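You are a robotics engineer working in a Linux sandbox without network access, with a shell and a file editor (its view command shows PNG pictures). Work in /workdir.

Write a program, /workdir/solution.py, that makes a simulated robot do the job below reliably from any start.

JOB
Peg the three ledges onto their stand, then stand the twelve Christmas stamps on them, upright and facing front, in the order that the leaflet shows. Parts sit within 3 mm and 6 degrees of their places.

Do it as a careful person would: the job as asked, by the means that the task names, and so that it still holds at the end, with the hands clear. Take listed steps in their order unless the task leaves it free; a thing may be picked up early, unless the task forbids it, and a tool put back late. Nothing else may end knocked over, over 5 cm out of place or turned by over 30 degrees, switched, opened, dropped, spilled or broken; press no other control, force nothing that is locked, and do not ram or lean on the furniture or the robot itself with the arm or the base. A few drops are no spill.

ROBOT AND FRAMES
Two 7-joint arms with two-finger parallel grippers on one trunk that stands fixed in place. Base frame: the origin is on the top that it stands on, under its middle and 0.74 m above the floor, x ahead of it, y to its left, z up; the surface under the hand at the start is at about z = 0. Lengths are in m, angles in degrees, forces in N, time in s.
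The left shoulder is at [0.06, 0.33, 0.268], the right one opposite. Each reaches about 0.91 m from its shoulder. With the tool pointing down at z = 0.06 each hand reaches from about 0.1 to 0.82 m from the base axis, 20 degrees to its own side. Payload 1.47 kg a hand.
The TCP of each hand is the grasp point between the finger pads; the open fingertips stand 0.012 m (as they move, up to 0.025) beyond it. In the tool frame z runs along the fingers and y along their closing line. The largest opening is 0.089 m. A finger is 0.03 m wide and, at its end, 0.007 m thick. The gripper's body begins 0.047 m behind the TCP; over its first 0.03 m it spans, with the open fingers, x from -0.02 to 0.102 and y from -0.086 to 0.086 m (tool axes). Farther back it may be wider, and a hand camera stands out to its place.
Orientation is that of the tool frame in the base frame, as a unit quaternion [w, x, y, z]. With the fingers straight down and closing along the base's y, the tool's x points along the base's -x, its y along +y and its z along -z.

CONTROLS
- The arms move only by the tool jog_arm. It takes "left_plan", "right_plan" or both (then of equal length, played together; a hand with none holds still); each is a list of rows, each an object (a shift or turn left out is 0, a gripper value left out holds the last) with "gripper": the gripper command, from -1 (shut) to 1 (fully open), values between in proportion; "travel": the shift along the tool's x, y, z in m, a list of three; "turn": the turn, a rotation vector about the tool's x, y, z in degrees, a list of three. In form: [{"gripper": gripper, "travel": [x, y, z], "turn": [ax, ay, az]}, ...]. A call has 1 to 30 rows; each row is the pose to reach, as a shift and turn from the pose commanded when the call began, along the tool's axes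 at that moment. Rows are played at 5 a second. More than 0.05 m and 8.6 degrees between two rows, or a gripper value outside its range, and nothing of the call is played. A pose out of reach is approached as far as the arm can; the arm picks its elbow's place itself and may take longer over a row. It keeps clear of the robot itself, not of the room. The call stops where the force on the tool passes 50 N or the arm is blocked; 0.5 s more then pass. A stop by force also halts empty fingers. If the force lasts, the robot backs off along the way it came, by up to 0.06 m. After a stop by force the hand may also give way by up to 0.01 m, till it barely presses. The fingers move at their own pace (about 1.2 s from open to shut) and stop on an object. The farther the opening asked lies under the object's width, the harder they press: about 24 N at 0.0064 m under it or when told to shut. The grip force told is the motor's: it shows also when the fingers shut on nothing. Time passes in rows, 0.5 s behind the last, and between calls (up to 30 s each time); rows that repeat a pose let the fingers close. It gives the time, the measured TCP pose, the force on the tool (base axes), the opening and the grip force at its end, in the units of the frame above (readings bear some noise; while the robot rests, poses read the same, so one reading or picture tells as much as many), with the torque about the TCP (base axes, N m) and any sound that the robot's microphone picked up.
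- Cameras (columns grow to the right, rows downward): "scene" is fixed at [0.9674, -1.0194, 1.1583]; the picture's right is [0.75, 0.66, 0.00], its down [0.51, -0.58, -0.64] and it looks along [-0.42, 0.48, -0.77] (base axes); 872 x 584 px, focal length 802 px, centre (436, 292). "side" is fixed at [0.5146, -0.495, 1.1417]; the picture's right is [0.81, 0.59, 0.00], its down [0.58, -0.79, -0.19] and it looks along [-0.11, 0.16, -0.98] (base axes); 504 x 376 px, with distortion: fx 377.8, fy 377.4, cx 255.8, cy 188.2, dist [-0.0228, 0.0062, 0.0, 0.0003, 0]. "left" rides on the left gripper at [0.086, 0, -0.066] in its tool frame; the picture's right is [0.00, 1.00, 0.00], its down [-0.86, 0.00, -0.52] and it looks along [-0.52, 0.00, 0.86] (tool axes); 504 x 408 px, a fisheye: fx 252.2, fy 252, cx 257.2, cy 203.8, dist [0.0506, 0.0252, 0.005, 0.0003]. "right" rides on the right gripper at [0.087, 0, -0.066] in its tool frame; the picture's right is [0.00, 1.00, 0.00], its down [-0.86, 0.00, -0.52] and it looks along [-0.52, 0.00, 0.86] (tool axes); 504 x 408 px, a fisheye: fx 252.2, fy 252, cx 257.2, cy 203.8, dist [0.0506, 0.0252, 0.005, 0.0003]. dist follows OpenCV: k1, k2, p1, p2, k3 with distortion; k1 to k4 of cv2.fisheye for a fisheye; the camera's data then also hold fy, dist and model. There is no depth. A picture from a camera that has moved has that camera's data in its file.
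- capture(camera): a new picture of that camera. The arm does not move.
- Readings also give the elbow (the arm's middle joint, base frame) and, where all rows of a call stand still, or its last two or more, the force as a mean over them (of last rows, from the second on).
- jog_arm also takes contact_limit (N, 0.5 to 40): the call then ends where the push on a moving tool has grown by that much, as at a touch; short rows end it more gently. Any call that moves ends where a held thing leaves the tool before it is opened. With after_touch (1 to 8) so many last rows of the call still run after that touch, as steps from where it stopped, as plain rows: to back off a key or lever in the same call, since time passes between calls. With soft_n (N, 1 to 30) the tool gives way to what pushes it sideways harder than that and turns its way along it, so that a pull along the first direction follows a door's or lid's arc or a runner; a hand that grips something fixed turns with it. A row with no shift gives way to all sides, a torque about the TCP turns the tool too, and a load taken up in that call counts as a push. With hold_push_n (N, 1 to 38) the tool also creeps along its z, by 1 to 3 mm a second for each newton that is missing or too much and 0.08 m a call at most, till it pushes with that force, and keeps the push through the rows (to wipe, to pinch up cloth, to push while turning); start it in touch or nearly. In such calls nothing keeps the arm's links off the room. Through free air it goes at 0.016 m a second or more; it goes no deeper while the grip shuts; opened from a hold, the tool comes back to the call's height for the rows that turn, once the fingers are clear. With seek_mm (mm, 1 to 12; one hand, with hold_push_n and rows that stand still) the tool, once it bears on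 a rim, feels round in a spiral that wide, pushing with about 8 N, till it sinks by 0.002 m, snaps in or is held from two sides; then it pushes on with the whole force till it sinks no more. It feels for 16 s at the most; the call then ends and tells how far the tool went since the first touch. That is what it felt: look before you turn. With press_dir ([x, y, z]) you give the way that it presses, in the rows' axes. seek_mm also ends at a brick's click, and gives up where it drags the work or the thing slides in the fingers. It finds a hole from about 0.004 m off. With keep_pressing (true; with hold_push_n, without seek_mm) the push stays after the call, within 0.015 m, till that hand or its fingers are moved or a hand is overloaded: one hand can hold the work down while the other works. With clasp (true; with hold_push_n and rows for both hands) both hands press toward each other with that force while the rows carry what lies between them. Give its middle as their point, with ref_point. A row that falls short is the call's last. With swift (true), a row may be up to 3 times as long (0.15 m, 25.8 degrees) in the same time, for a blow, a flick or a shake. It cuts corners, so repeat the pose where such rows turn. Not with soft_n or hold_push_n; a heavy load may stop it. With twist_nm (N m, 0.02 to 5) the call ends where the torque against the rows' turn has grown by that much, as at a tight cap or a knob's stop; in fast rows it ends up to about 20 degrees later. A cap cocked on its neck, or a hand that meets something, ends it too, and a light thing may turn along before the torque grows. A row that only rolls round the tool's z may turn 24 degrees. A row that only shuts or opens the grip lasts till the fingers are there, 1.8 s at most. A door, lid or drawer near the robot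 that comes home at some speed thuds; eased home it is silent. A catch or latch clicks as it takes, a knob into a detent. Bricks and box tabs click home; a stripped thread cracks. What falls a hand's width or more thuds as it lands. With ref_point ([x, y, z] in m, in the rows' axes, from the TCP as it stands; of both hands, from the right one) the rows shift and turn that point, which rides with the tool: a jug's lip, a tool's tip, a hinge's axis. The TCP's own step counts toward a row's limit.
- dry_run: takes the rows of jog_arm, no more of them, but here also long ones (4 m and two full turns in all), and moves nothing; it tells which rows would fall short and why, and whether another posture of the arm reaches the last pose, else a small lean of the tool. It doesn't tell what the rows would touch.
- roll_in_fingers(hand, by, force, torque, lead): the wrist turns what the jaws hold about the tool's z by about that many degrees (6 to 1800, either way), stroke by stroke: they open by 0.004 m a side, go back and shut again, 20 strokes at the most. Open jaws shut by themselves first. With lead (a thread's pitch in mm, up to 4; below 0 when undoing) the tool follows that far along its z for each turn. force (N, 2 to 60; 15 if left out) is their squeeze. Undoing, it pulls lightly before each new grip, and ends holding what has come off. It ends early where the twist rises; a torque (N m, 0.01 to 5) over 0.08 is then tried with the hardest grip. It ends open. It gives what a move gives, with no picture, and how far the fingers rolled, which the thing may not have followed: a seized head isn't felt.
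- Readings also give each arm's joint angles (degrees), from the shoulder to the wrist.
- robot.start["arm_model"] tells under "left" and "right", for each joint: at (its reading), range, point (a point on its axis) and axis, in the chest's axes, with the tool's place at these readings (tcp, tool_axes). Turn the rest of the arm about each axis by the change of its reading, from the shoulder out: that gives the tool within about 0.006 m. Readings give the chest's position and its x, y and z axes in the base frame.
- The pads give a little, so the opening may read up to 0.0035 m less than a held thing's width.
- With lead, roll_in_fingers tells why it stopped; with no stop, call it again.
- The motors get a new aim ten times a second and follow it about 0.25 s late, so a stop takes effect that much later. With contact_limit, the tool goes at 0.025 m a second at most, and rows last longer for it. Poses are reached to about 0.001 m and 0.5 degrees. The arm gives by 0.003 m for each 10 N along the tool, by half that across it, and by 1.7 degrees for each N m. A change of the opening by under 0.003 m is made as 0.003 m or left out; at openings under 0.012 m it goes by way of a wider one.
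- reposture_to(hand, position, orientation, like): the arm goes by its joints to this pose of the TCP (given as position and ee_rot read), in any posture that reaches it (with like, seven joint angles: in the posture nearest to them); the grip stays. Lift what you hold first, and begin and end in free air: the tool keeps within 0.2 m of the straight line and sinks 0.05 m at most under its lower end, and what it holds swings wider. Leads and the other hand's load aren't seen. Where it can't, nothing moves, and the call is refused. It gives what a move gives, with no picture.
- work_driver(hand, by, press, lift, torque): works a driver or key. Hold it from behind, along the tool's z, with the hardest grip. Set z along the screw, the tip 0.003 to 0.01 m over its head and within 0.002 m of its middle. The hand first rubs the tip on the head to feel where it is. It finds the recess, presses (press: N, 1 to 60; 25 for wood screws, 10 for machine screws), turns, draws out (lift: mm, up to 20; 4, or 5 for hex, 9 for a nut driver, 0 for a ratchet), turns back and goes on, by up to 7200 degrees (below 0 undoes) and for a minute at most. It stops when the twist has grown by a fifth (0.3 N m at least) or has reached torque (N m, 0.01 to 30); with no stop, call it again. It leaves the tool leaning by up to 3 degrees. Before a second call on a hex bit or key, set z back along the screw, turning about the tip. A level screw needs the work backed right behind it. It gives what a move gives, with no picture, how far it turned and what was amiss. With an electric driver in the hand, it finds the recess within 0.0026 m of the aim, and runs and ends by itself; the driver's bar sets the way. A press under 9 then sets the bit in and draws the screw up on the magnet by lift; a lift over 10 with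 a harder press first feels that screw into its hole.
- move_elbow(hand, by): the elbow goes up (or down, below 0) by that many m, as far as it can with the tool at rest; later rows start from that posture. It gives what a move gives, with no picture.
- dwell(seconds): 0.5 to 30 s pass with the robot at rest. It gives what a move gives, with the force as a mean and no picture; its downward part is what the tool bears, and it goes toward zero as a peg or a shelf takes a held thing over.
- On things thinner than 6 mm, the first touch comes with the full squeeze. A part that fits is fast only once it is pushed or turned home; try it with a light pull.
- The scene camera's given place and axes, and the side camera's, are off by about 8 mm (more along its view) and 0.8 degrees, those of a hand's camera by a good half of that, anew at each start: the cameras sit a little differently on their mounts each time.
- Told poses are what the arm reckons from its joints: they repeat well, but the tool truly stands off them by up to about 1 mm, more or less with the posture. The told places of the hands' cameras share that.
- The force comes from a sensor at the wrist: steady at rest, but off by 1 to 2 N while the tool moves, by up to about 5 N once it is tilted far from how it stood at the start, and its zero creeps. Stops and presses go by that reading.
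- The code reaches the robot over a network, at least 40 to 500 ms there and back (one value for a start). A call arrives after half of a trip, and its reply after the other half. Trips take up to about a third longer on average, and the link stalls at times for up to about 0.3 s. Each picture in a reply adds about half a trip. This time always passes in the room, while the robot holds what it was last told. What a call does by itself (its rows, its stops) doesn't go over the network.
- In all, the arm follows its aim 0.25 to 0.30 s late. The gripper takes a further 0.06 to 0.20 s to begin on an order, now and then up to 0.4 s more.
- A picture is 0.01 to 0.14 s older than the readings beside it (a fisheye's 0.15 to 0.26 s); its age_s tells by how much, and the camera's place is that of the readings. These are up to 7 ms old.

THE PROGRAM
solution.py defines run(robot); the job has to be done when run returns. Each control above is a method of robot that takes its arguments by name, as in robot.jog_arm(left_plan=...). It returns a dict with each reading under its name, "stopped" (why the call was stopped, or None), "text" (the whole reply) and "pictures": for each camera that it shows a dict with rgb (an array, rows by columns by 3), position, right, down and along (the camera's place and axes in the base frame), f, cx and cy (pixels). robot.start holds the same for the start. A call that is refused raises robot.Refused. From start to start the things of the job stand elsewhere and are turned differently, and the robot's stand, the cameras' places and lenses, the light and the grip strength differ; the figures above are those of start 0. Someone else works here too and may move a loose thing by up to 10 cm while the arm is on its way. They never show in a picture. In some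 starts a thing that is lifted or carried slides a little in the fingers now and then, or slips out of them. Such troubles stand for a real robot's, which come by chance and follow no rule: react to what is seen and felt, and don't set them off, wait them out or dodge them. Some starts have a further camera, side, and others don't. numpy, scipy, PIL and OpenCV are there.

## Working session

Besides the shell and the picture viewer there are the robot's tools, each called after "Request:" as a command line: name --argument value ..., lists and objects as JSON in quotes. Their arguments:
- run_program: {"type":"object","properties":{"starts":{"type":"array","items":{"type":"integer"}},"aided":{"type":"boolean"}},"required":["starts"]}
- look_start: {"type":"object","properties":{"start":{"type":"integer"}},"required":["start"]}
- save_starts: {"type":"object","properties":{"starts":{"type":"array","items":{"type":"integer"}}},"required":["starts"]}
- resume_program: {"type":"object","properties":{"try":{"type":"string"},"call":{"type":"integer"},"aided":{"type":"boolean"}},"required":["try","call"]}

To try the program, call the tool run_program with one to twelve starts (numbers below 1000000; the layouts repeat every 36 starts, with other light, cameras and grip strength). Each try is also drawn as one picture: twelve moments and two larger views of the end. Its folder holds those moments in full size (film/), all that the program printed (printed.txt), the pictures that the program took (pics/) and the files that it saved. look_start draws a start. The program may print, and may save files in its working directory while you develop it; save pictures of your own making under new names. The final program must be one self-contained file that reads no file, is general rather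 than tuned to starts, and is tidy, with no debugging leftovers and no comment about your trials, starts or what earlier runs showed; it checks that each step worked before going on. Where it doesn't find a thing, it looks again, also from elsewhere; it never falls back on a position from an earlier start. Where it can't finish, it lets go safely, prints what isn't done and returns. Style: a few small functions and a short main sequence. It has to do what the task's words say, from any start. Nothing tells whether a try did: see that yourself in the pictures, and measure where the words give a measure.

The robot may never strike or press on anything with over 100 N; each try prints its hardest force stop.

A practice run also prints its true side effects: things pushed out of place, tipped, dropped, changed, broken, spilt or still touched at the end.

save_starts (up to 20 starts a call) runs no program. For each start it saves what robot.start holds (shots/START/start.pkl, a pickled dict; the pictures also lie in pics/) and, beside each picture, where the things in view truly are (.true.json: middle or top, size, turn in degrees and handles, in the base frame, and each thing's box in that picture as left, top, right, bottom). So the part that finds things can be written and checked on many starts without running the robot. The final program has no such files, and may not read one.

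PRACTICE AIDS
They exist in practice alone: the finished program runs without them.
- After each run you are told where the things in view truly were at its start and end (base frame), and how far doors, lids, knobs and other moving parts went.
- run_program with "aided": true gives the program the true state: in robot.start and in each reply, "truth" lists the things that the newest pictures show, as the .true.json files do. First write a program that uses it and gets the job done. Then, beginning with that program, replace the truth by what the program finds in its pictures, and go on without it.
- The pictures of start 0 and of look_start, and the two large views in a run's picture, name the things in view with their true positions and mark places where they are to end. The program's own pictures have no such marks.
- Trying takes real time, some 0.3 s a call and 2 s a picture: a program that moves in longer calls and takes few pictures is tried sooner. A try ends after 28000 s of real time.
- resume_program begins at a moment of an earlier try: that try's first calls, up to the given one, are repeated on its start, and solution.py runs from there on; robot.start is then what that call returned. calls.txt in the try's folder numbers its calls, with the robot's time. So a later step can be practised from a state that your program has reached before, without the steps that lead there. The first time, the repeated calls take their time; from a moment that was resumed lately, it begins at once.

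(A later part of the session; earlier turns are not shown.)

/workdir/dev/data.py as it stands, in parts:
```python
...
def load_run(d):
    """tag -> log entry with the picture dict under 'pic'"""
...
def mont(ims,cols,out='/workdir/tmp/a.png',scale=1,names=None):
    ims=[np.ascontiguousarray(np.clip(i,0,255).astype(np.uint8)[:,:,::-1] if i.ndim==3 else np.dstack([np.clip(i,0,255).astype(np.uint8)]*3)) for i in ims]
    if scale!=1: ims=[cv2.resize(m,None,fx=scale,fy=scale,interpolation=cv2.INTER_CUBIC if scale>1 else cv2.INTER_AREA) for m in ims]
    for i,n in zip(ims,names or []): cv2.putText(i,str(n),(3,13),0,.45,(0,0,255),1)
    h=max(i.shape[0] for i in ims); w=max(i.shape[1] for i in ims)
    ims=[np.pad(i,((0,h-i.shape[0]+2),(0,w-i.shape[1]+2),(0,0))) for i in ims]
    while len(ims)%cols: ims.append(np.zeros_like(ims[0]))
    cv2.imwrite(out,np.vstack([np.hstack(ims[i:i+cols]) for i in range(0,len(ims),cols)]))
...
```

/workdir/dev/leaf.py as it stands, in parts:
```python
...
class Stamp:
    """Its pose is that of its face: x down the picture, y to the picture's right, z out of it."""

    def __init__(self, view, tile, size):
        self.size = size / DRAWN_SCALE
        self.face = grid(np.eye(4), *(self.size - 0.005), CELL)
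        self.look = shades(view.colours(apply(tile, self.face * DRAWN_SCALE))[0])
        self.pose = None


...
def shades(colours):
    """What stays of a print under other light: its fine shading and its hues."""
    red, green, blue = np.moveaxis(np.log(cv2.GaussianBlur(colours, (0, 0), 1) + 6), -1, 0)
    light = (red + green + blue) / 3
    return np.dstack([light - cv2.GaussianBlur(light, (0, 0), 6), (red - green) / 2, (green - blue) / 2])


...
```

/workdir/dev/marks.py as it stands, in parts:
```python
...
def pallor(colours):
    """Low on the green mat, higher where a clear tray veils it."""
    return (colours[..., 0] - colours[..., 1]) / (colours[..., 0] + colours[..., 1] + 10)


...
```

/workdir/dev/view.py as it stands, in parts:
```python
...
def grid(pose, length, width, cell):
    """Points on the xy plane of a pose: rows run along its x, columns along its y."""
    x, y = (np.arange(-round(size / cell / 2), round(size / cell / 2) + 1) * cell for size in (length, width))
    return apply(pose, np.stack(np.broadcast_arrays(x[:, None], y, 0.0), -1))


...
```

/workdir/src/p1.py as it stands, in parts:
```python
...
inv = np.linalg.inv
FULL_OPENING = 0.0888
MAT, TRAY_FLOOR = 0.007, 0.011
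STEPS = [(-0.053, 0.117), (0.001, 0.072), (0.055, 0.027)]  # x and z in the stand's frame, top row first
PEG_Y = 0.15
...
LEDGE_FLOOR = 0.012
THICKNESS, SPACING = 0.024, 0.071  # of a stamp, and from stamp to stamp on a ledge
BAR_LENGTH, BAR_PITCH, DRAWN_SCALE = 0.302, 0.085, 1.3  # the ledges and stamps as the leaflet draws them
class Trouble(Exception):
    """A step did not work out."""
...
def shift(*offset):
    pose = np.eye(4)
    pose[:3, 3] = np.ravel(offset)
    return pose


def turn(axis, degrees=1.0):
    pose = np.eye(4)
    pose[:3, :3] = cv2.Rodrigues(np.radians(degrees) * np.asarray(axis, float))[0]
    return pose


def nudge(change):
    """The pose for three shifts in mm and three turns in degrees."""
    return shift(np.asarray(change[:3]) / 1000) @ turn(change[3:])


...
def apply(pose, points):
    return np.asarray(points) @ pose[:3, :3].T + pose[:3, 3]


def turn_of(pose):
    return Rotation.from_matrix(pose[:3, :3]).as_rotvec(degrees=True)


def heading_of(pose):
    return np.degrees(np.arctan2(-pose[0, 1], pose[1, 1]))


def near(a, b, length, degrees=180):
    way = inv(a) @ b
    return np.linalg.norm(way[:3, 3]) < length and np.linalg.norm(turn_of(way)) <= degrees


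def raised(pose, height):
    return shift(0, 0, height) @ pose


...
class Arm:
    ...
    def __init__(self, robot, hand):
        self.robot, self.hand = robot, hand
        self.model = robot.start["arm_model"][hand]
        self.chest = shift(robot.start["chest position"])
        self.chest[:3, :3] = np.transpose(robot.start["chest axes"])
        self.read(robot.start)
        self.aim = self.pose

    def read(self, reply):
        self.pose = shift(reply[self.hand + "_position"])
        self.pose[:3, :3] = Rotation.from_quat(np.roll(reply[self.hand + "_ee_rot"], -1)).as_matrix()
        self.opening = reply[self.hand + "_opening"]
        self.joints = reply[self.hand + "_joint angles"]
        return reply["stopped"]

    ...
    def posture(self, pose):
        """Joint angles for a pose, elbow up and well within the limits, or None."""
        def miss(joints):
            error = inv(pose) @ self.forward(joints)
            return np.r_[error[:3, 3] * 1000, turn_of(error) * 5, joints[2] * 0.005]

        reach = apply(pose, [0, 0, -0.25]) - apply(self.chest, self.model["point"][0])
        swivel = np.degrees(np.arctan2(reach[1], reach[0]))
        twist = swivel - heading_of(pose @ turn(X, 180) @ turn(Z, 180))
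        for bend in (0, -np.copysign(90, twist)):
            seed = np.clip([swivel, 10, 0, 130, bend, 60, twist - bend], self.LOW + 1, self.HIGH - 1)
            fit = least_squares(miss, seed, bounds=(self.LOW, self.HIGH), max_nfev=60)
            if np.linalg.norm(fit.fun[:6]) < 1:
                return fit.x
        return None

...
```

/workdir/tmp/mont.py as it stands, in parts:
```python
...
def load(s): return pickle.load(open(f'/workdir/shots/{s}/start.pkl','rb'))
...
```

```bash
cd /workdir/src && sed -i 's/heading_of(pose @ turn(X, 180) @ turn(Z, 180))/heading_of(pose @ turn(X, 180))/' p1.py && cat >> p1.py <<'EOF'

    def swing(self, pose, joints):
        """Goes by the joints to a pose in free air."""
        quaternion = np.roll(Rotation.from_matrix(pose[:3, :3]).as_quat(), 1)
        stopped = self.read(self.robot.reposture_to(hand=self.hand, position=pose[:3, 3].tolist(),
                                                    orientation=quaternion.tolist(), like=joints.tolist()))
        self.aim = self.pose if stopped else pose
        if stopped:
            raise Trouble(stopped)

    def go(self, pose, opening=None, step=0.025, rest=0, **options):
        """Goes straight to a pose, or with contact_limit as far as a touch."""
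        share = 0
        while share < 1:
            way = inv(self.aim) @ pose
            travel, swivel = way[:3, 3], turn_of(way)
            count = int(max(np.linalg.norm(travel) / step, np.linalg.norm(swivel) / 8)) + 1
            shares = np.arange(1, min(count, 30 - rest) + 1) / count
            share = shares[-1]
            grip = {} if opening is None else {"gripper": min(2 * float(opening) / FULL_OPENING - 1, 1)}
            rows = [{"travel": (travel * part).tolist(), "turn": (swivel * part).tolist(), **grip}
                    for part in [*shares, *[share] * rest]]
            stopped = self.read(self.robot.jog_arm(**{self.hand + "_plan": rows}, **options))
            if stopped and "row's line" in stopped:
                self.aim = self.aim @ shift(travel * ((inv(self.aim) @ self.pose)[:3, 3] @ travel) / (travel @ travel))
                return
            if stopped:
                self.aim = self.pose
                raise Trouble(stopped)
            self.aim = self.aim @ shift(travel * share) @ turn(swivel * share)

    def feel(self, pose, limit, slack):
        """Goes gently toward a pose, past one false touch; tells whether it got within `slack` of it."""
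        for _ in range(2):
            self.go(pose, step=0.0025, contact_limit=limit)
            if near(self.pose, pose, slack):
                return True
        return False

    def grip(self, opening):
        self.go(self.aim, opening, rest=3)
EOF
cat > p2.py <<'EOF'


# ---------------------------------------------------------------- pictures

class View:
    """A picture of the fisheye on the hand; `mount` corrects the told pose of the camera."""

    def __init__(self, picture, mount):
        self.rgb = picture["rgb"].astype(np.float32)
        self.focus = np.array([picture["f"], picture["fy"]])
        self.centre = np.array([picture["cx"], picture["cy"]])
        self.lens = np.r_[picture["dist"][::-1], 1]
        self.told = shift(picture["position"])
        self.told[:3, :3] = Rotation.from_matrix(np.transpose([picture[k] for k in ("right", "down", "along")])).as_matrix()
        self.pose = self.told @ mount

    def pixels(self, points):
        local = apply(inv(self.pose), points)
        off = np.hypot(local[..., :1], local[..., 1:2]) + 1e-9
        angle = np.arctan2(off, local[..., 2:])
        return local[..., :2] / off * angle * np.polyval(self.lens, angle ** 2) * self.focus + self.centre

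    def rays(self, pixels):
        flat = (pixels - self.centre) / self.focus
        angle = off = np.linalg.norm(flat, axis=-1, keepdims=True) + 1e-9
        for _ in range(15):
            angle = off / np.polyval(self.lens, angle ** 2)
        return np.concatenate([flat / off * np.sin(angle), np.cos(angle)], -1)

    def colours(self, points):
        """The colours at a grid of points, and where the open fingers leave them in sight."""
        u, v = np.moveaxis(self.pixels(points).astype(np.float32), -1, 0)
        side = abs(u - self.centre[0])
        seen = (side < 242) & (v > 3) & (v < 390) & ((v < 250) | (side < 75))
        return cv2.remap(self.rgb, u, v, cv2.INTER_LINEAR, borderMode=cv2.BORDER_REPLICATE), seen


def grid(pose, size, cell):
    """Points on the xy plane of a pose: rows run along its x, columns along its y."""
    x, y = (np.arange(-half, half + 1) * cell for half in np.round(np.divide(size, 2 * cell)))
    return apply(pose, np.stack(np.broadcast_arrays(x[:, None], y, 0.0), -1))


def blurred(values, sigma):
    return cv2.GaussianBlur(values, (0, 0), sigma)


def warmth(colours):
    """High on wood, in any light."""
    return (colours[..., 0] - colours[..., 2]) / (colours[..., 0] + colours[..., 2] + 10)


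def pallor(colours):
    """Low on the green mat, higher where a clear tray veils it."""
    return (colours[..., 0] - colours[..., 1]) / (colours[..., 0] + colours[..., 1] + 10)


def darkness(colours):
    return -np.log(colours.max(-1) + 8)


def patches(mask, least):
    """The outlines, as (row, column) points, of what is at least that many cells wide in a mask."""
    mask = cv2.morphologyEx(mask.astype(np.uint8), cv2.MORPH_OPEN, np.ones((least, least)))
    return [outline[:, 0, ::-1] for outline in cv2.findContours(mask, cv2.RETR_EXTERNAL, cv2.CHAIN_APPROX_NONE)[0]]


def search(chart_at, pose, reach, cell, turns):
    """The pose that scores best among the shifts and turns of `pose` in its xy plane, and its score."""
    found = []
    for angle in turns:
        frame = pose @ turn(Z, angle)
        chart = chart_at(frame, 2 * reach, cell)
        best = np.unravel_index(chart.argmax(), chart.shape) - (np.array(chart.shape) - 1) / 2
        found.append((frame @ shift(*best * cell, 0), chart.max()))
    return max(found, key=lambda result: result[1])


def marks_in(views, feature, marks, enough):
    """Charts for `search`: the share of the marks, given as (middle, size), at which `feature` stands out."""
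    def relief(view, frame, span, cell, size):
        half = np.round(np.divide(size, 2 * cell)).astype(int)
        rim = half + round(0.01 / cell)
        colours, seen = view.colours(grid(frame, span + 2 * cell * rim, cell))
        values = (feature(colours) - blurred(feature(colours), 0.005 / cell)) * seen
        return cv2.blur(values, 2 * half[::-1] + 1)[rim[0]:-rim[0], rim[1]:-rim[1]]

    return lambda frame, span, cell: np.mean(
        [np.tanh(sum(relief(view, frame @ shift(middle), span, cell, size) for view in views) / enough)
         for middle, size in marks], 0)


def find_mount(views, middle):
    """The correction of the camera's pose with which the rays to like features of the table meet."""
    table = grid(middle @ shift(0, 0, 0.03), (0.6, 1.1), 0.001)
    sift, features, pairs = cv2.SIFT_create(contrastThreshold=0.02), [], []
    for view in views:
        colours, seen = view.colours(table)
        keys, looks = sift.detectAndCompute(colours.mean(2).astype(np.uint8), seen.astype(np.uint8))
        points = table[0, 0] + np.array([[key.pt[1], key.pt[0], 0] for key in keys]) @ middle[:3, :3].T / 1000
        features.append((view.told, points, view.rays(view.pixels(points)), looks))
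    for (told_a, at_a, rays_a, looks_a), (told_b, at_b, rays_b, looks_b) in itertools.combinations(features, 2):
        for best, second in cv2.BFMatcher().knnMatch(looks_a, looks_b, k=2):
            a, b = best.queryIdx, best.trainIdx
            if best.distance < 0.7 * second.distance and np.linalg.norm(at_a[a] - at_b[b]) < 0.03:
                pairs.append(((told_a, told_b), (rays_a[a], rays_b[b])))
    if len(pairs) < 60:
        raise Trouble("the pictures share too few features to set the camera by")
    told, rays = map(np.array, zip(*pairs))

    def gaps(change):
        poses = told @ nudge(change)
        ways = (poses[..., :3, :3] @ rays[..., None])[..., 0]
        across = np.cross(ways[:, 0], ways[:, 1])
        return 1000 * ((poses[:, 0, :3, 3] - poses[:, 1, :3, 3]) * across).sum(1) / np.linalg.norm(across, axis=1)

    change = np.zeros(6)
    for scale in (2, 0.5, 0.3):
        change = least_squares(gaps, change, loss="cauchy", f_scale=scale).x
    return nudge(change)


# ---------------------------------------------------------------- finding things

def pegs(height):
    return [((x, y, z + height), (0.006, 0.006)) for x, z in STEPS for y in (-PEG_Y, PEG_Y)]


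def find_stand(views, guess, reach, turns, height):
    """The stand's pose from its wooden pegs, which show at that height over the steps; or None."""
    chart_at = marks_in(views, warmth, pegs(height), 0.05)
    pose, _ = search(chart_at, guess, reach, 0.0015, turns)
    pose, score = search(chart_at, pose, 0.003, 0.0004, np.arange(-1, 1.1, 0.1))
    return pose if score > 0.3 else None


def find_tray(views, guess):
    """The four walls of a clear tray, as boxes, from its rim."""
    walls = [(middle, size) for side in (-1, 1)
             for middle, size in (((side * 0.1445, 0), (0.003, 0.202)), ((0, side * 0.0995), (0.292, 0.003)))]
    rims = [((*middle, 0.033), np.multiply(size, 0.8)) for middle, size in walls]
    pose, _ = search(marks_in(views, pallor, rims, 0.05), guess, 0.1, 0.0015, range(-12, 13))
    return [(pose @ shift(*middle, 0), (*size, 0.066)) for middle, size in walls]


HOLES = [((0, y, LEDGE_FLOOR), (0.006, 0.006)) for y in (-PEG_Y, PEG_Y)]


def find_ledges(view, middle):
    """The poses (of the underside, y along it) of the ledges that lie on the mat."""
    plane = middle @ shift(0, 0, MAT + LEDGE_FLOOR)
    points = grid(plane, (0.5, 0.7), 0.001)
    colours, seen = view.colours(points)
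    green = pallor(colours) < np.percentile(pallor(colours)[seen], 10) / 2
    dark = colours.max(2) < 0.7 * np.median(colours.max(2)[green & seen])
    ledges = []
    for outline in patches(seen & dark & ~green, 11):
        centre, sides, angle = cv2.minAreaRect(outline)
        if 300 < max(sides) < 360 and 28 < min(sides) < 55:
            angle = (angle + 90 * (sides[0] > sides[1]) + 90) % 180 - 90
            guess = shift(points[round(centre[0]), round(centre[1])] - Z * LEDGE_FLOOR) @ turn(Z, heading_of(middle) + angle)
            pose, score = search(marks_in([view], darkness, HOLES, 1), guess, 0.01, 0.0004, np.arange(-2, 2.1, 0.1))
            if score > 0.3:
                ledges.append(pose)
    return ledges


def is_pegged(view, stand, row):
    """Whether both pegs of a row show their tips in the holes of a ledge."""
    x, z = STEPS[row]
    for y in (-PEG_Y, PEG_Y):
        colours, _ = view.colours(grid(stand @ shift(x, y, z + 0.0135), (0.024, 0.024), 0.001))
        red, off = colours[..., 0], np.hypot(*np.mgrid[-12:13, -12:13])
        if np.percentile(red[(off > 9) & (off < 12)], 85) > 0.6 * np.percentile(red[off < 4], 70):
            return False
    return True


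def find_leaflet(view):
    """The pose of the middle one of the three bars on the leaflet (x down the sheet), or None."""
    guess = view.pose @ turn(X, 15) @ shift(0, 0, 0.27) @ turn(Z, -90) @ turn(X, 180)
    points = grid(np.eye(4), (0.45, 0.8), 0.001)
    colours, seen = view.colours(apply(guess, points))
    grey, ends = colours.max(2), []
    for outline in patches(seen & (grey < 0.55 * cv2.morphologyEx(grey, cv2.MORPH_CLOSE, np.ones((25, 25)))), 4):
        sides = cv2.minAreaRect(outline)[1]
        if max(sides) > 150 and min(sides) < 22:
            rows, columns = outline.T
            line = np.polyfit(columns, rows, 1)
            ends.append([(np.polyval(line, column), column, 0) for column in (columns.min() - 0.5, columns.max() + 0.5)])
    if len(ends) != 3:
        return None
    pixels = view.pixels(apply(guess, points[0, 0] + np.reshape(sorted(ends), (6, 3)) / 1000))
    drawn = [(x * BAR_PITCH, y * BAR_LENGTH / 2, 0) for x in (-1, 0, 1) for y in (-1, 1)]
    fit = least_squares(lambda change: (view.pixels(apply(guess @ nudge(change), drawn)) - pixels).ravel(), np.zeros(6))
    return guess @ nudge(fit.x) if abs(fit.fun).max() < 2 else None


def read_leaflet(view, sheet):
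    """The stamps that are drawn on the bars, row by row from the top left."""
    stamps = []
    for row in range(3):
        points = grid(shift((row - 1) * BAR_PITCH - 0.043, 0, 0), (0.078, BAR_LENGTH), 0.0005)
        tan = blurred(warmth(view.colours(apply(sheet, points))[0]), 1)
        corners = [(points[tuple(outline.min(0))], points[tuple(outline.max(0))])
                   for outline in patches(tan > np.percentile(tan, 20) + 0.07, 7)]
        tiles = sorted((c for c in corners if min((c[1] - c[0])[:2]) > 0.03), key=lambda c: c[0][1])
        for column, (low, high) in enumerate(tiles):
            drawn = sheet @ shift((low + high) / 2) @ np.diag([DRAWN_SCALE] * 3 + [1])
            stamps.append(Stamp(row, column, (high - low)[:2] / DRAWN_SCALE, (view, drawn)))
    return stamps


def shades(view, pose, size, cell):
    """What stays of a print under other light: its fine shading and its hues."""
    red, green, blue = np.moveaxis(np.log(blurred(view.colours(grid(pose, size, cell))[0], 1) + 6), -1, 0)
    light = (red + green + blue) / 3
    return np.dstack([light - blurred(light, 0.004 / cell), (red - green) / 2, (green - blue) / 2])


class Stamp:
    """Its pose is that of its face: x down the picture, y to the picture's right, z out of it."""

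    def __init__(self, row, column, size, sample):
        self.row, self.column, self.size = row, column, size
        self.sample = sample  # a view, and the pose at which it shows the picture
        self.pose = None

    def __str__(self):
        return f"stamp {self.column + 1} of row {self.row + 1}"

    def box(self):
        return self.pose @ shift(0, 0, -THICKNESS / 2), (*self.size, THICKNESS)

    def place(self, stand):
        x, z = STEPS[self.row]
        foot = stand @ shift(x, (self.column - 1.5) * SPACING, z + LEDGE_FLOOR)
        return foot @ shift(THICKNESS / 2, 0, self.size[0] / 2) @ turn(Y, 90)

    def align(self, view, pose, free):
        """Fits the pose to a view in the `free` ones of its six freedoms; also gives the likeness (up to 1)."""
        def look(view, pose):
            values = shades(view, pose, self.size - 0.006, 0.0007)
            values = (values - values.mean((0, 1))).ravel()
            return values / (np.linalg.norm(values) + 1e-9)

        steps, sample = np.eye(6)[list(free)] / 2, look(*self.sample)
        for _ in range(30):
            slopes = np.transpose([look(view, pose @ nudge(step)) - look(view, pose @ nudge(-step)) for step in steps]) / 2
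            change = np.linalg.lstsq(slopes, sample - look(view, pose), rcond=None)[0] @ steps
            pose = pose @ nudge(change.clip(-3, 3))
            if abs(change).max() < 0.03:
                break
        return pose, look(view, pose) @ sample

    def seek(self, view, guess, reach, turns, free):
        """The pose of its face in a view, in or near the plane of `guess`; or None."""
        def chart_at(frame, span, cell):
            return cv2.matchTemplate(shades(view, frame, self.size - 0.006 + span, cell),
                                     shades(*self.sample, self.size - 0.006, cell), cv2.TM_CCOEFF_NORMED)

        pose, _ = search(chart_at, guess, reach, 0.0015, turns)
        pose, likeness = self.align(view, pose, free)
        self.likeness = likeness
        return pose if likeness > 0.75 else None
EOF
cd /workdir && cat > dev/env2.py <<'EOF'
import sys,time,pickle,os,json,glob
sys.path[:0]=['/workdir/dev']
for _f in ('p1','p2','p3'):
    if os.path.exists(f'/workdir/src/{_f}.py'): exec(compile(open(f'/workdir/src/{_f}.py').read(),_f,'exec'))
from data import load_run,mont
np.set_printoptions(precision=2,suppress=True,linewidth=200)
def getrun(d):
    D=load_run('/workdir/runs/'+d); M=np.load(f'/workdir/tmp/mount_{d}.npy')
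    for e in D.values():
        if e['cam']=='right': e['view']=View(e['pic'],M)
    st=[t for t in D['over']['truth'] if t['name']=='ledge stand'][0]
    return D,shift(*st['centre'][:2],0)@turn(Z,st['yaw']-90)
NAMES=[n+' stamp' for n in ['snowman','candy cane','cottage','lantern','cocoa','wool hat','pudding','skate','sled','robin','drum','bow']]
SZ=np.array([(54,44),(52,40),(50,47),(53,42),(45,43),(46,41),(44,46),(47,45),(38,47),(42,44),(40,42),(41,46)])
def trueface(e,i):
    t=[t for t in e['truth'] if t['name']==NAMES[i]]
    if not t: return None
    t=t[0]; return shift(t['centre'])@turn(Z,t['yaw']-90)@turn(Y,90-t['tilt'])@shift(0,0,0.012)
def perr(a,b): w=inv(a)@b; return np.r_[w[:3,3]*1000,turn_of(w)]
def draw(view,boxes,top=True):
    im=view.rgb.astype(np.uint8).copy()
    for P,s in boxes:
        c=np.array([(-1,-1,1),(-1,1,1),(1,1,1),(1,-1,1),(-1,-1,1)])*np.divide(s,2)
        pts=np.vstack([np.linspace(a,b,12) for a,b in zip(c,c[1:])])
        for u in view.pixels(apply(P,pts)): cv2.circle(im,(int(round(u[0])),int(round(u[1]))),1,(255,0,0),-1)
    return im
EOF
cat > tmp/t10.py <<'EOF'
exec(open('/workdir/dev/env2.py').read())
ims=[]
for d in ('009_start15','009_start21','009_start34'):
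    D,S=getrun(d); V=lambda *k:[D[i]['view'] for i in k]
    t=time.time(); p=find_stand(V('v0','v8'),S@nudge([5,4,0,0,0,1.3]),0.02,range(-3,4),0.0075); print(perr(S,p),time.time()-t)
    for side,vs in ((-1,('v2','v1','v3','v4')),(1,('v9','v8','v10'))):
        t=time.time(); b=find_tray(V(*vs),S@shift(0.11,side*0.32,0)); print(perr(S,b[0][0]@shift(0.1445,0,0)),time.time()-t)
        b=find_tray(V(vs[0]),S@shift(0.11,side*0.32,0)); print(perr(S,b[0][0]@shift(0.1445,0,0)))
        ims.append(draw(D[vs[0]]['view'],b))
    for k in ('over','v7','L2_view','L1_view','L0_view'):
        t=time.time(); print(k,[perr(S,l)[[0,1,5]] for l in find_ledges(D[k]['view'],S@shift(0.2,0,0))],time.time()-t)
    v=D['v6']['view']; st=read_leaflet(v,find_leaflet(v))
    for k,side in (('v2',-1),('v9',1)):
        t=time.time(); out=[]
        for i,s in enumerate(st):
            p=s.seek(D[k]['view'],S@shift(0.123,side*0.305,0.035),0.17,range(0,360,15),(0,1,5)); out.append((round(s.likeness,2),None if p is None else perr(trueface(D[k],i),p)[[0,1,5]]))
        print(k,time.time()-t); [print('   ',*o) for o in out]
mont(ims,3)
EOF
python tmp/t10.py
```

```text
[-0.58 -0.13  0.    0.    0.   -0.  ] 0.15240049362182617
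[ 122. -305.    0.    0.    0.    0.] 1.3837244510650635
[ 120.5 -315.5    0.     0.     0.     0. ]
[122. 305.   0.   0.   0.   0.] 1.0184895992279053
[122.  315.5   0.    0.    0.    0. ]
over [] 0.08102297782897949
v7 [array([128.4,   3.6,   0. ])] 0.23071002960205078
L2_view [] 0.05529308319091797
L1_view [] 0.05129432678222656
L0_view [] 0.05287790298461914
v2 3.4243178367614746
    0.49 None
    0.38 None
    0.98 [0.06 0.13 0.56]
    0.44 None
    0.99 [0.31 0.27 0.27]
    0.39 None
    0.98 [0.8  0.27 0.21]
    0.45 None
    0.96 [0.1  0.46 0.49]
    0.45 None
    0.98 [ 0.73  0.3  -0.22]
    0.97 [1.27 0.17 0.07]
v9 3.3337910175323486
    0.98 [-0.06 -0.28  0.12]
    0.97 [-0.23 -0.17 -0.52]
    0.48 None
    0.97 [-0.4  -0.26  0.44]
    0.52 None
    0.97 [-0.44 -0.16  0.47]
    0.45 None
    0.97 [-0.2  -0.05  0.52]
    0.41 None
    0.99 [-0.26  0.11 -0.18]
    0.41 None
    0.3 None
[ 0.52 -0.12  0.    0.    0.   -0.  ] 0.17370915412902832
[ 123.5 -320.     0.     0.     0.     0. ] 1.3019986152648926
[ 122.  -315.5    0.     0.     0.     0. ]
[123.5 305.    0.    0.    0.    0. ] 0.9279773235321045
[122. 317.   0.   0.   0.   0.]
over [] 0.04937386512756348
v7 [] 0.04787182807922363
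L2_view [] 0.048150062561035156
L1_view [] 0.04915499687194824
L0_view [] 0.048313140869140625
v2 3.471339702606201
    0.44 None
    0.39 None
    0.98 [0.77 0.04 0.28]
    0.49 None
    0.99 [ 0.55 -0.18  0.11]
    0.33 None
    0.99 [ 0.69 -0.15 -0.08]
    0.46 None
    0.95 [0.8  0.03 0.34]
    0.48 None
    0.99 [ 0.79 -0.19 -0.29]
    0.98 [ 0.87 -0.41  0.07]
v9 3.3392114639282227
    0.98 [ 1.06  0.35 -0.51]
    0.98 [ 1.04  0.31 -0.42]
    0.5 None
    0.98 [1.04 0.23 0.03]
    0.51 None
    0.97 [ 1.31  0.37 -0.32]
    0.47 None
    0.98 [ 1.11 -0.21  0.27]
    0.35 None
    0.99 [ 1.25 -0.02 -0.22]
    0.43 None
    0.35 None
[0.92 0.58 0.   0.   0.   0.1 ] 0.16412639617919922
[ 123.5 -303.5    0.     0.     0.     0. ] 1.1915125846862793
[ 137.  -315.5    0.     0.     0.     0. ]
[123.5 305.    0.    0.    0.    0. ] 0.9157979488372803
[122. 317.   0.   0.   0.   0.]
over [array([130. ,   4.8,   0.1])] 0.2276911735534668
v7 [array([196. ,   0.6,   0. ]), array([129.8 ,   4.6 ,   0.04])] 0.3994917869567871
L2_view [] 0.048377037048339844
L1_view [array([196.,   1.,   0.])] 0.21561193466186523
L0_view [array([262.,  -3.,   0.])] 0.20178723335266113
v2 3.4461798667907715
    0.51 None
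    0.41 None
    0.98 [ 0.92 -0.13 -0.41]
    0.48 None
    0.99 [ 0.85 -0.36  0.42]
    0.38 None
    0.98 [ 1.8  -0.57 -0.05]
    0.33 None
    0.96 [ 2.11 -0.32 -0.45]
    0.55 None
    0.99 [ 2.02 -0.28 -0.04]
    0.98 [ 0.91 -0.38  0.1 ]
v9 3.015148878097534
    0.99 [ 1.18 -0.28 -0.29]
    0.98 [ 0.92 -0.48 -0.43]
    0.53 None
    0.99 [ 1.21 -0.33  0.17]
    0.54 None
    0.98 [ 0.95 -0.2  -0.04]
    0.47 None
    0.98 [ 1.14 -0.45 -0.26]
    0.46 None
    0.99 [ 1.4  -0.29 -0.39]
    0.42 None
    0.35 None
```

View /workdir/tmp/a.png

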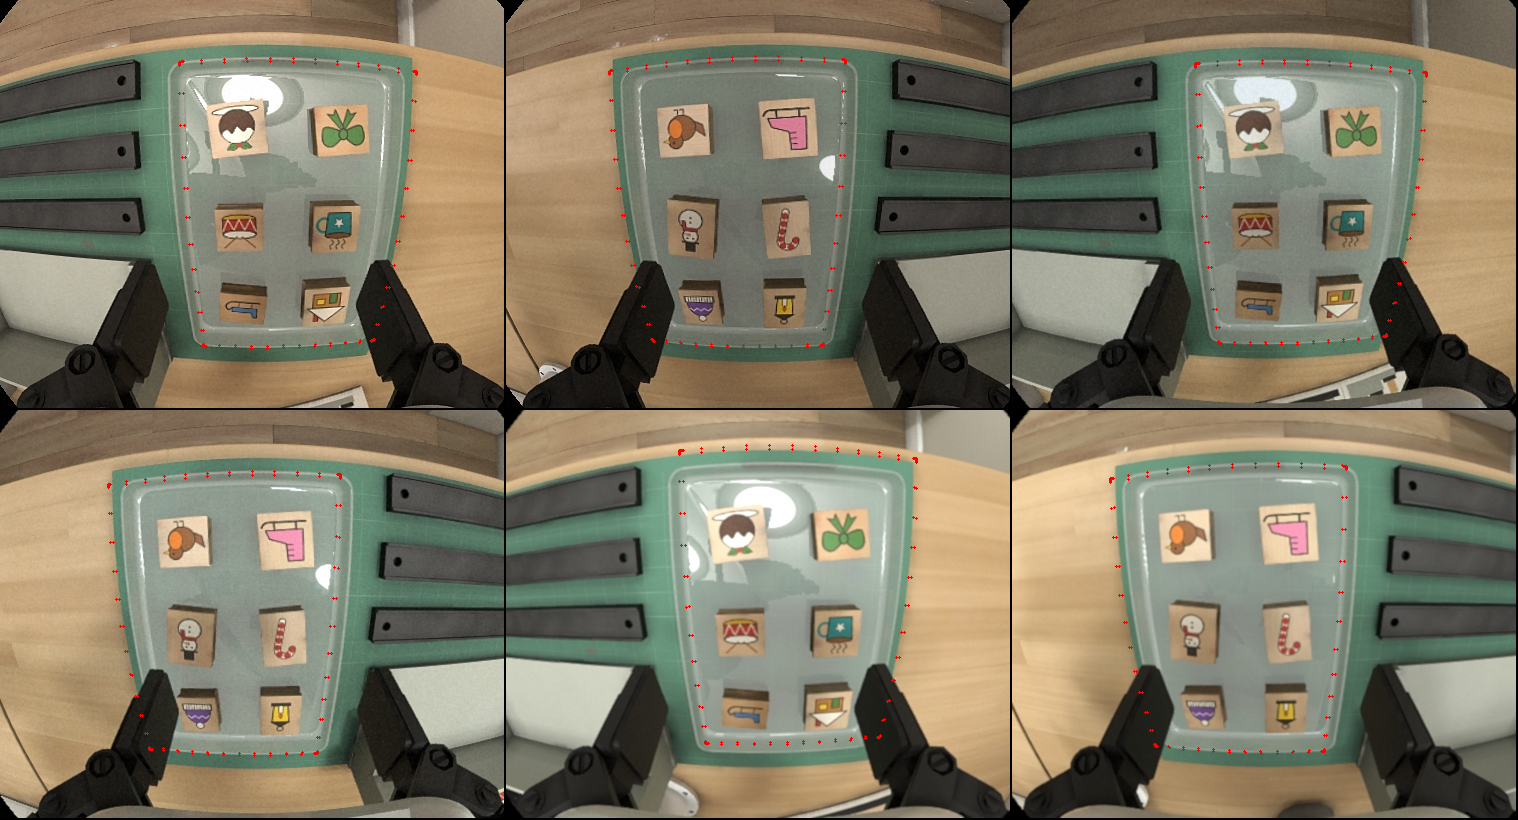

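```bash
cd /workdir && cat > tmp/t11.py <<'EOF'
exec(open('/workdir/dev/env2.py').read())
ims=[]
def white(c): return c.min(-1)/(c.max(-1)+10)
for d in ('009_start15','009_start21','009_start34'):
    D,S=getrun(d); V=lambda *k:[D[i]['view'] for i in k]
    for k in ('v7',):
        c,seen=D[k]['view'].colours(grid(S@shift(0.2,0,0.019),(0.3,0.5),0.001))
        ims+=[c,(pallor(c)*600+128)*seen,-darkness(c)*80-200]
    for k,side in (('v2',-1),('v9',1)):
        c,seen=D[k]['view'].colours(grid(S@shift(0.12,side*0.3,0.033)@turn(Z,90),(0.3,0.5),0.001))
        ims+=[(white(c)-0.5)*600]
    ims+=[c]
mont(ims,3)
EOF
python tmp/t11.py
```

```text
(no output)
```

View /workdir/tmp/a.png

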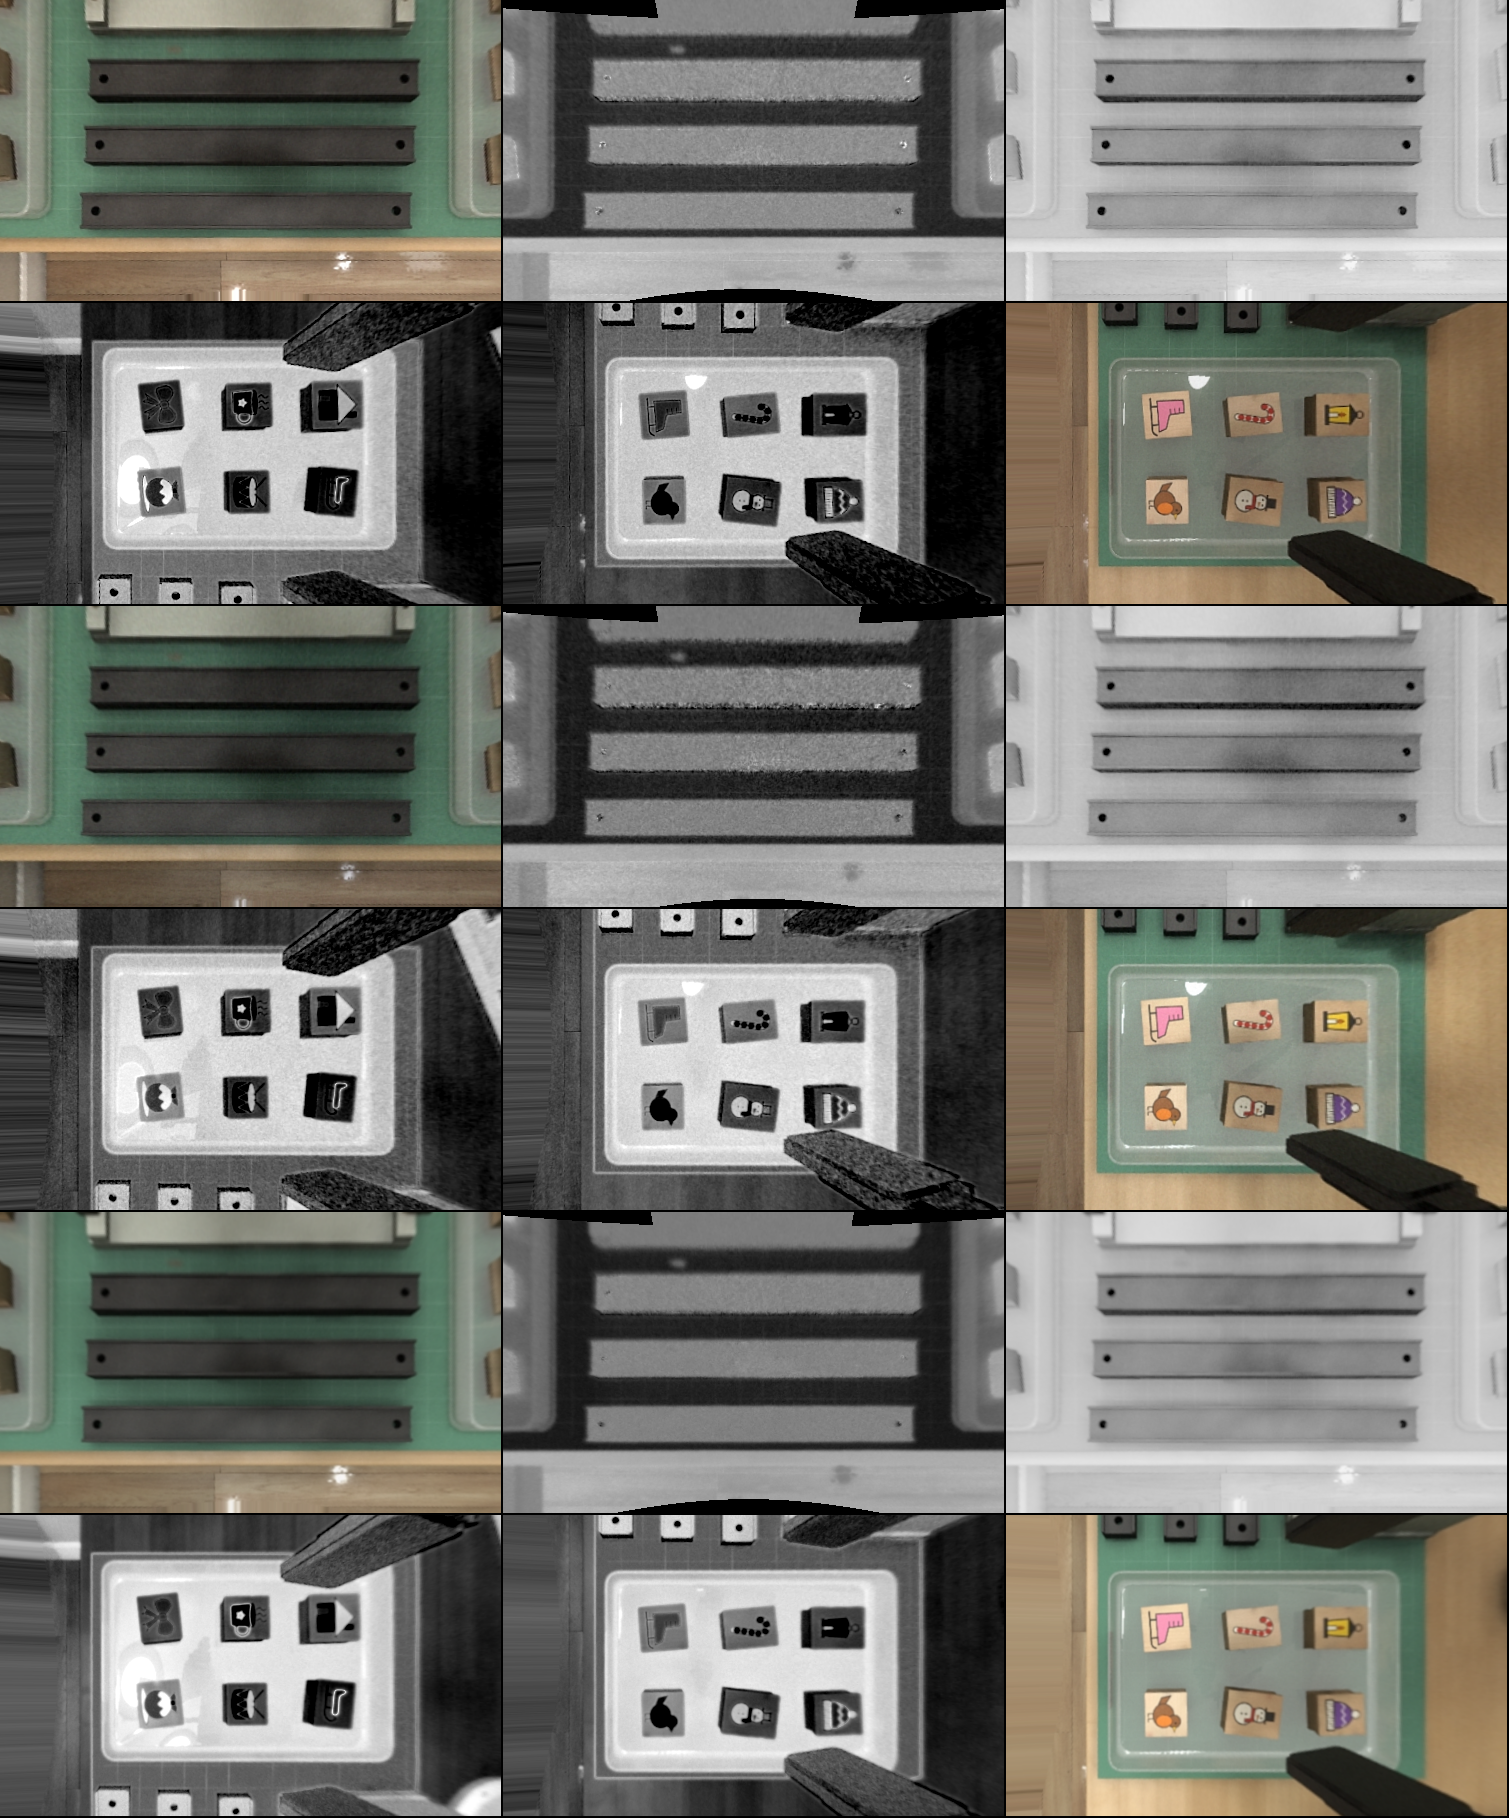

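```bash
cd /workdir && python - <<'EOF'
s=open('src/p2.py').read()
a=s.index('def pallor'); b=s.index('def darkness')
s=s[:a]+'''def pallor(colours):
    """Low on the mat and on wood, high where a clear tray veils the mat."""
    return colours.min(-1) / (colours.max(-1) + 10)


def greenness(colours):
    return (colours[..., 1] - colours[..., 0]) / (colours[..., 1] + colours[..., 0] + 10)


'''+s[b:]
a=s.index('def find_ledges'); b=s.index('def is_pegged')
s=s[:a]+'''def find_ledges(view, middle):
    """The poses (of the underside, y along it) of the ledges that lie on the mat, from their holes."""
    mat, ledges = raised(middle, MAT), []
    chart = marks_in([view], darkness, [((0, 0, LEDGE_FLOOR), SPOT)], 1)(mat, 0.6, 0.001)
    holes = [apply(mat, [*outline.mean(0) / 1000 - 0.3, 0]) for outline in patches(chart > 0.25, 2)]
    for right, left in itertools.combinations(sorted(holes, key=lambda hole: hole[1]), 2):
        if abs(np.linalg.norm(left - right) - 2 * PEG_Y) < 0.004:
            pose = shift((left + right) / 2) @ turn(Z, np.degrees(np.arctan2(right[0] - left[0], left[1] - right[1])))
            between = blurred(view.colours(grid(raised(pose, LEDGE_FLOOR), (0.02, 0.28), 0.001))[0], 2)
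            if np.ptp(greenness(between)) < 0.12 and np.ptp(darkness(between)) < 1.2:
                ledges.append(search(marks_in([view], darkness, HOLES, 1), pose, 0.002, 0.0003, np.arange(-0.5, 0.6, 0.1))[0])
    return ledges


'''+s[b:]
s=s.replace("HOLES = [((0, y, LEDGE_FLOOR), (0.006, 0.006)) for y in (-PEG_Y, PEG_Y)]\n\n\n","")
s=s.replace('''def pegs(height):
    return [((x, y, z + height), (0.006, 0.006))''','''SPOT = (0.006, 0.006)
HOLES = [((0, y, LEDGE_FLOOR), SPOT) for y in (-PEG_Y, PEG_Y)]


def pegs(height):
    return [((x, y, z + height), SPOT)''')
open('src/p2.py','w').write(s)
EOF
sed -i '/read_leaflet/,/print(k,time/d' tmp/t10.py; python tmp/t10.py
```

```text
[-0.58 -0.13  0.    0.    0.   -0.  ] 0.1521751880645752
[ 122. -305.    0.    0.    0.    0.] 3.4019217491149902
[ 122. -305.    0.    0.    0.    0.]
[122. 305.   0.   0.   0.   0.] 2.6248939037323
[122. 305.   0.   0.   0.   0.]
over [array([260.9 ,  -3.94,  -0.12]), array([193.85,   0.08,   0.06]), array([127.8 ,   3.62,   0.  ])] 0.17691683769226074
v7 [array([260.35,  -4.24,   0.02]), array([194.23,  -0.33,   0.03]), array([128.22,   3.83,  -0.03])] 0.15630626678466797
L2_view [array([260.31,  -4.52,   0.21]), array([194.12,  -0.16,   0.07])] 0.12210798263549805
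L1_view [array([260.57,  -4.28,   0.09]), array([194.12,  -0.  ,   0.06])] 0.12183523178100586
L0_view [array([260.03,  -4.2 ,   0.2 ])] 0.08751535415649414
[ 0.52 -0.12  0.    0.    0.   -0.  ] 0.15095782279968262
[ 123.5 -305.     0.     0.     0.     0. ] 3.192293405532837
[ 122. -305.    0.    0.    0.    0.]
[123.5 305.    0.    0.    0.    0. ] 2.3753507137298584
[123.5 305.    0.    0.    0.    0. ]
over [array([262.01,  -3.31,  -0.16]), array([195.23,   0.82,   0.13]), array([129.44,   4.13,   0.06])] 0.15105795860290527
v7 [array([261.18,  -3.83,   0.05]), array([195.38,   0.03,   0.08]), array([129.62,   4.1 ,   0.01])] 0.1588153839111328
L2_view [array([261.28,  -3.73,  -0.05]), array([195.56,   0.06,  -0.05])] 0.11384916305541992
L1_view [array([262.  ,  -3.55,  -0.06]), array([195.5 ,   0.33,   0.1 ])] 0.1169748306274414
L0_view [array([261.84,  -3.85,   0.  ])] 0.08296346664428711
[0.92 0.58 0.   0.   0.   0.1 ] 0.15062665939331055
[ 123.79 -303.74    0.      0.      0.     -1.  ] 3.524057626724243
[ 123.5 -305.     0.     0.     0.     0. ]
[123.5 305.    0.    0.    0.    0. ] 2.6912107467651367
[122. 305.   0.   0.   0.   0.]
over [array([261.62,  -3.7 ,  -0.01]), array([195.33,   0.69,  -0.1 ]), array([130.02,   5.02,   0.03])] 0.16013550758361816
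v7 [array([261.76,  -3.27,   0.03]), array([196.06,   0.6 ,   0.05]), array([129.8 ,   4.62,   0.03])] 0.16578412055969238
L2_view [array([262.15,  -3.07,   0.02]), array([195.87,   0.9 ,   0.03])] 0.13066506385803223
L1_view [array([262.02,  -2.8 ,   0.03]), array([195.91,   0.85,   0.05])] 0.1237173080444336
L0_view [array([261.74,  -2.94,   0.08])] 0.08585333824157715
```

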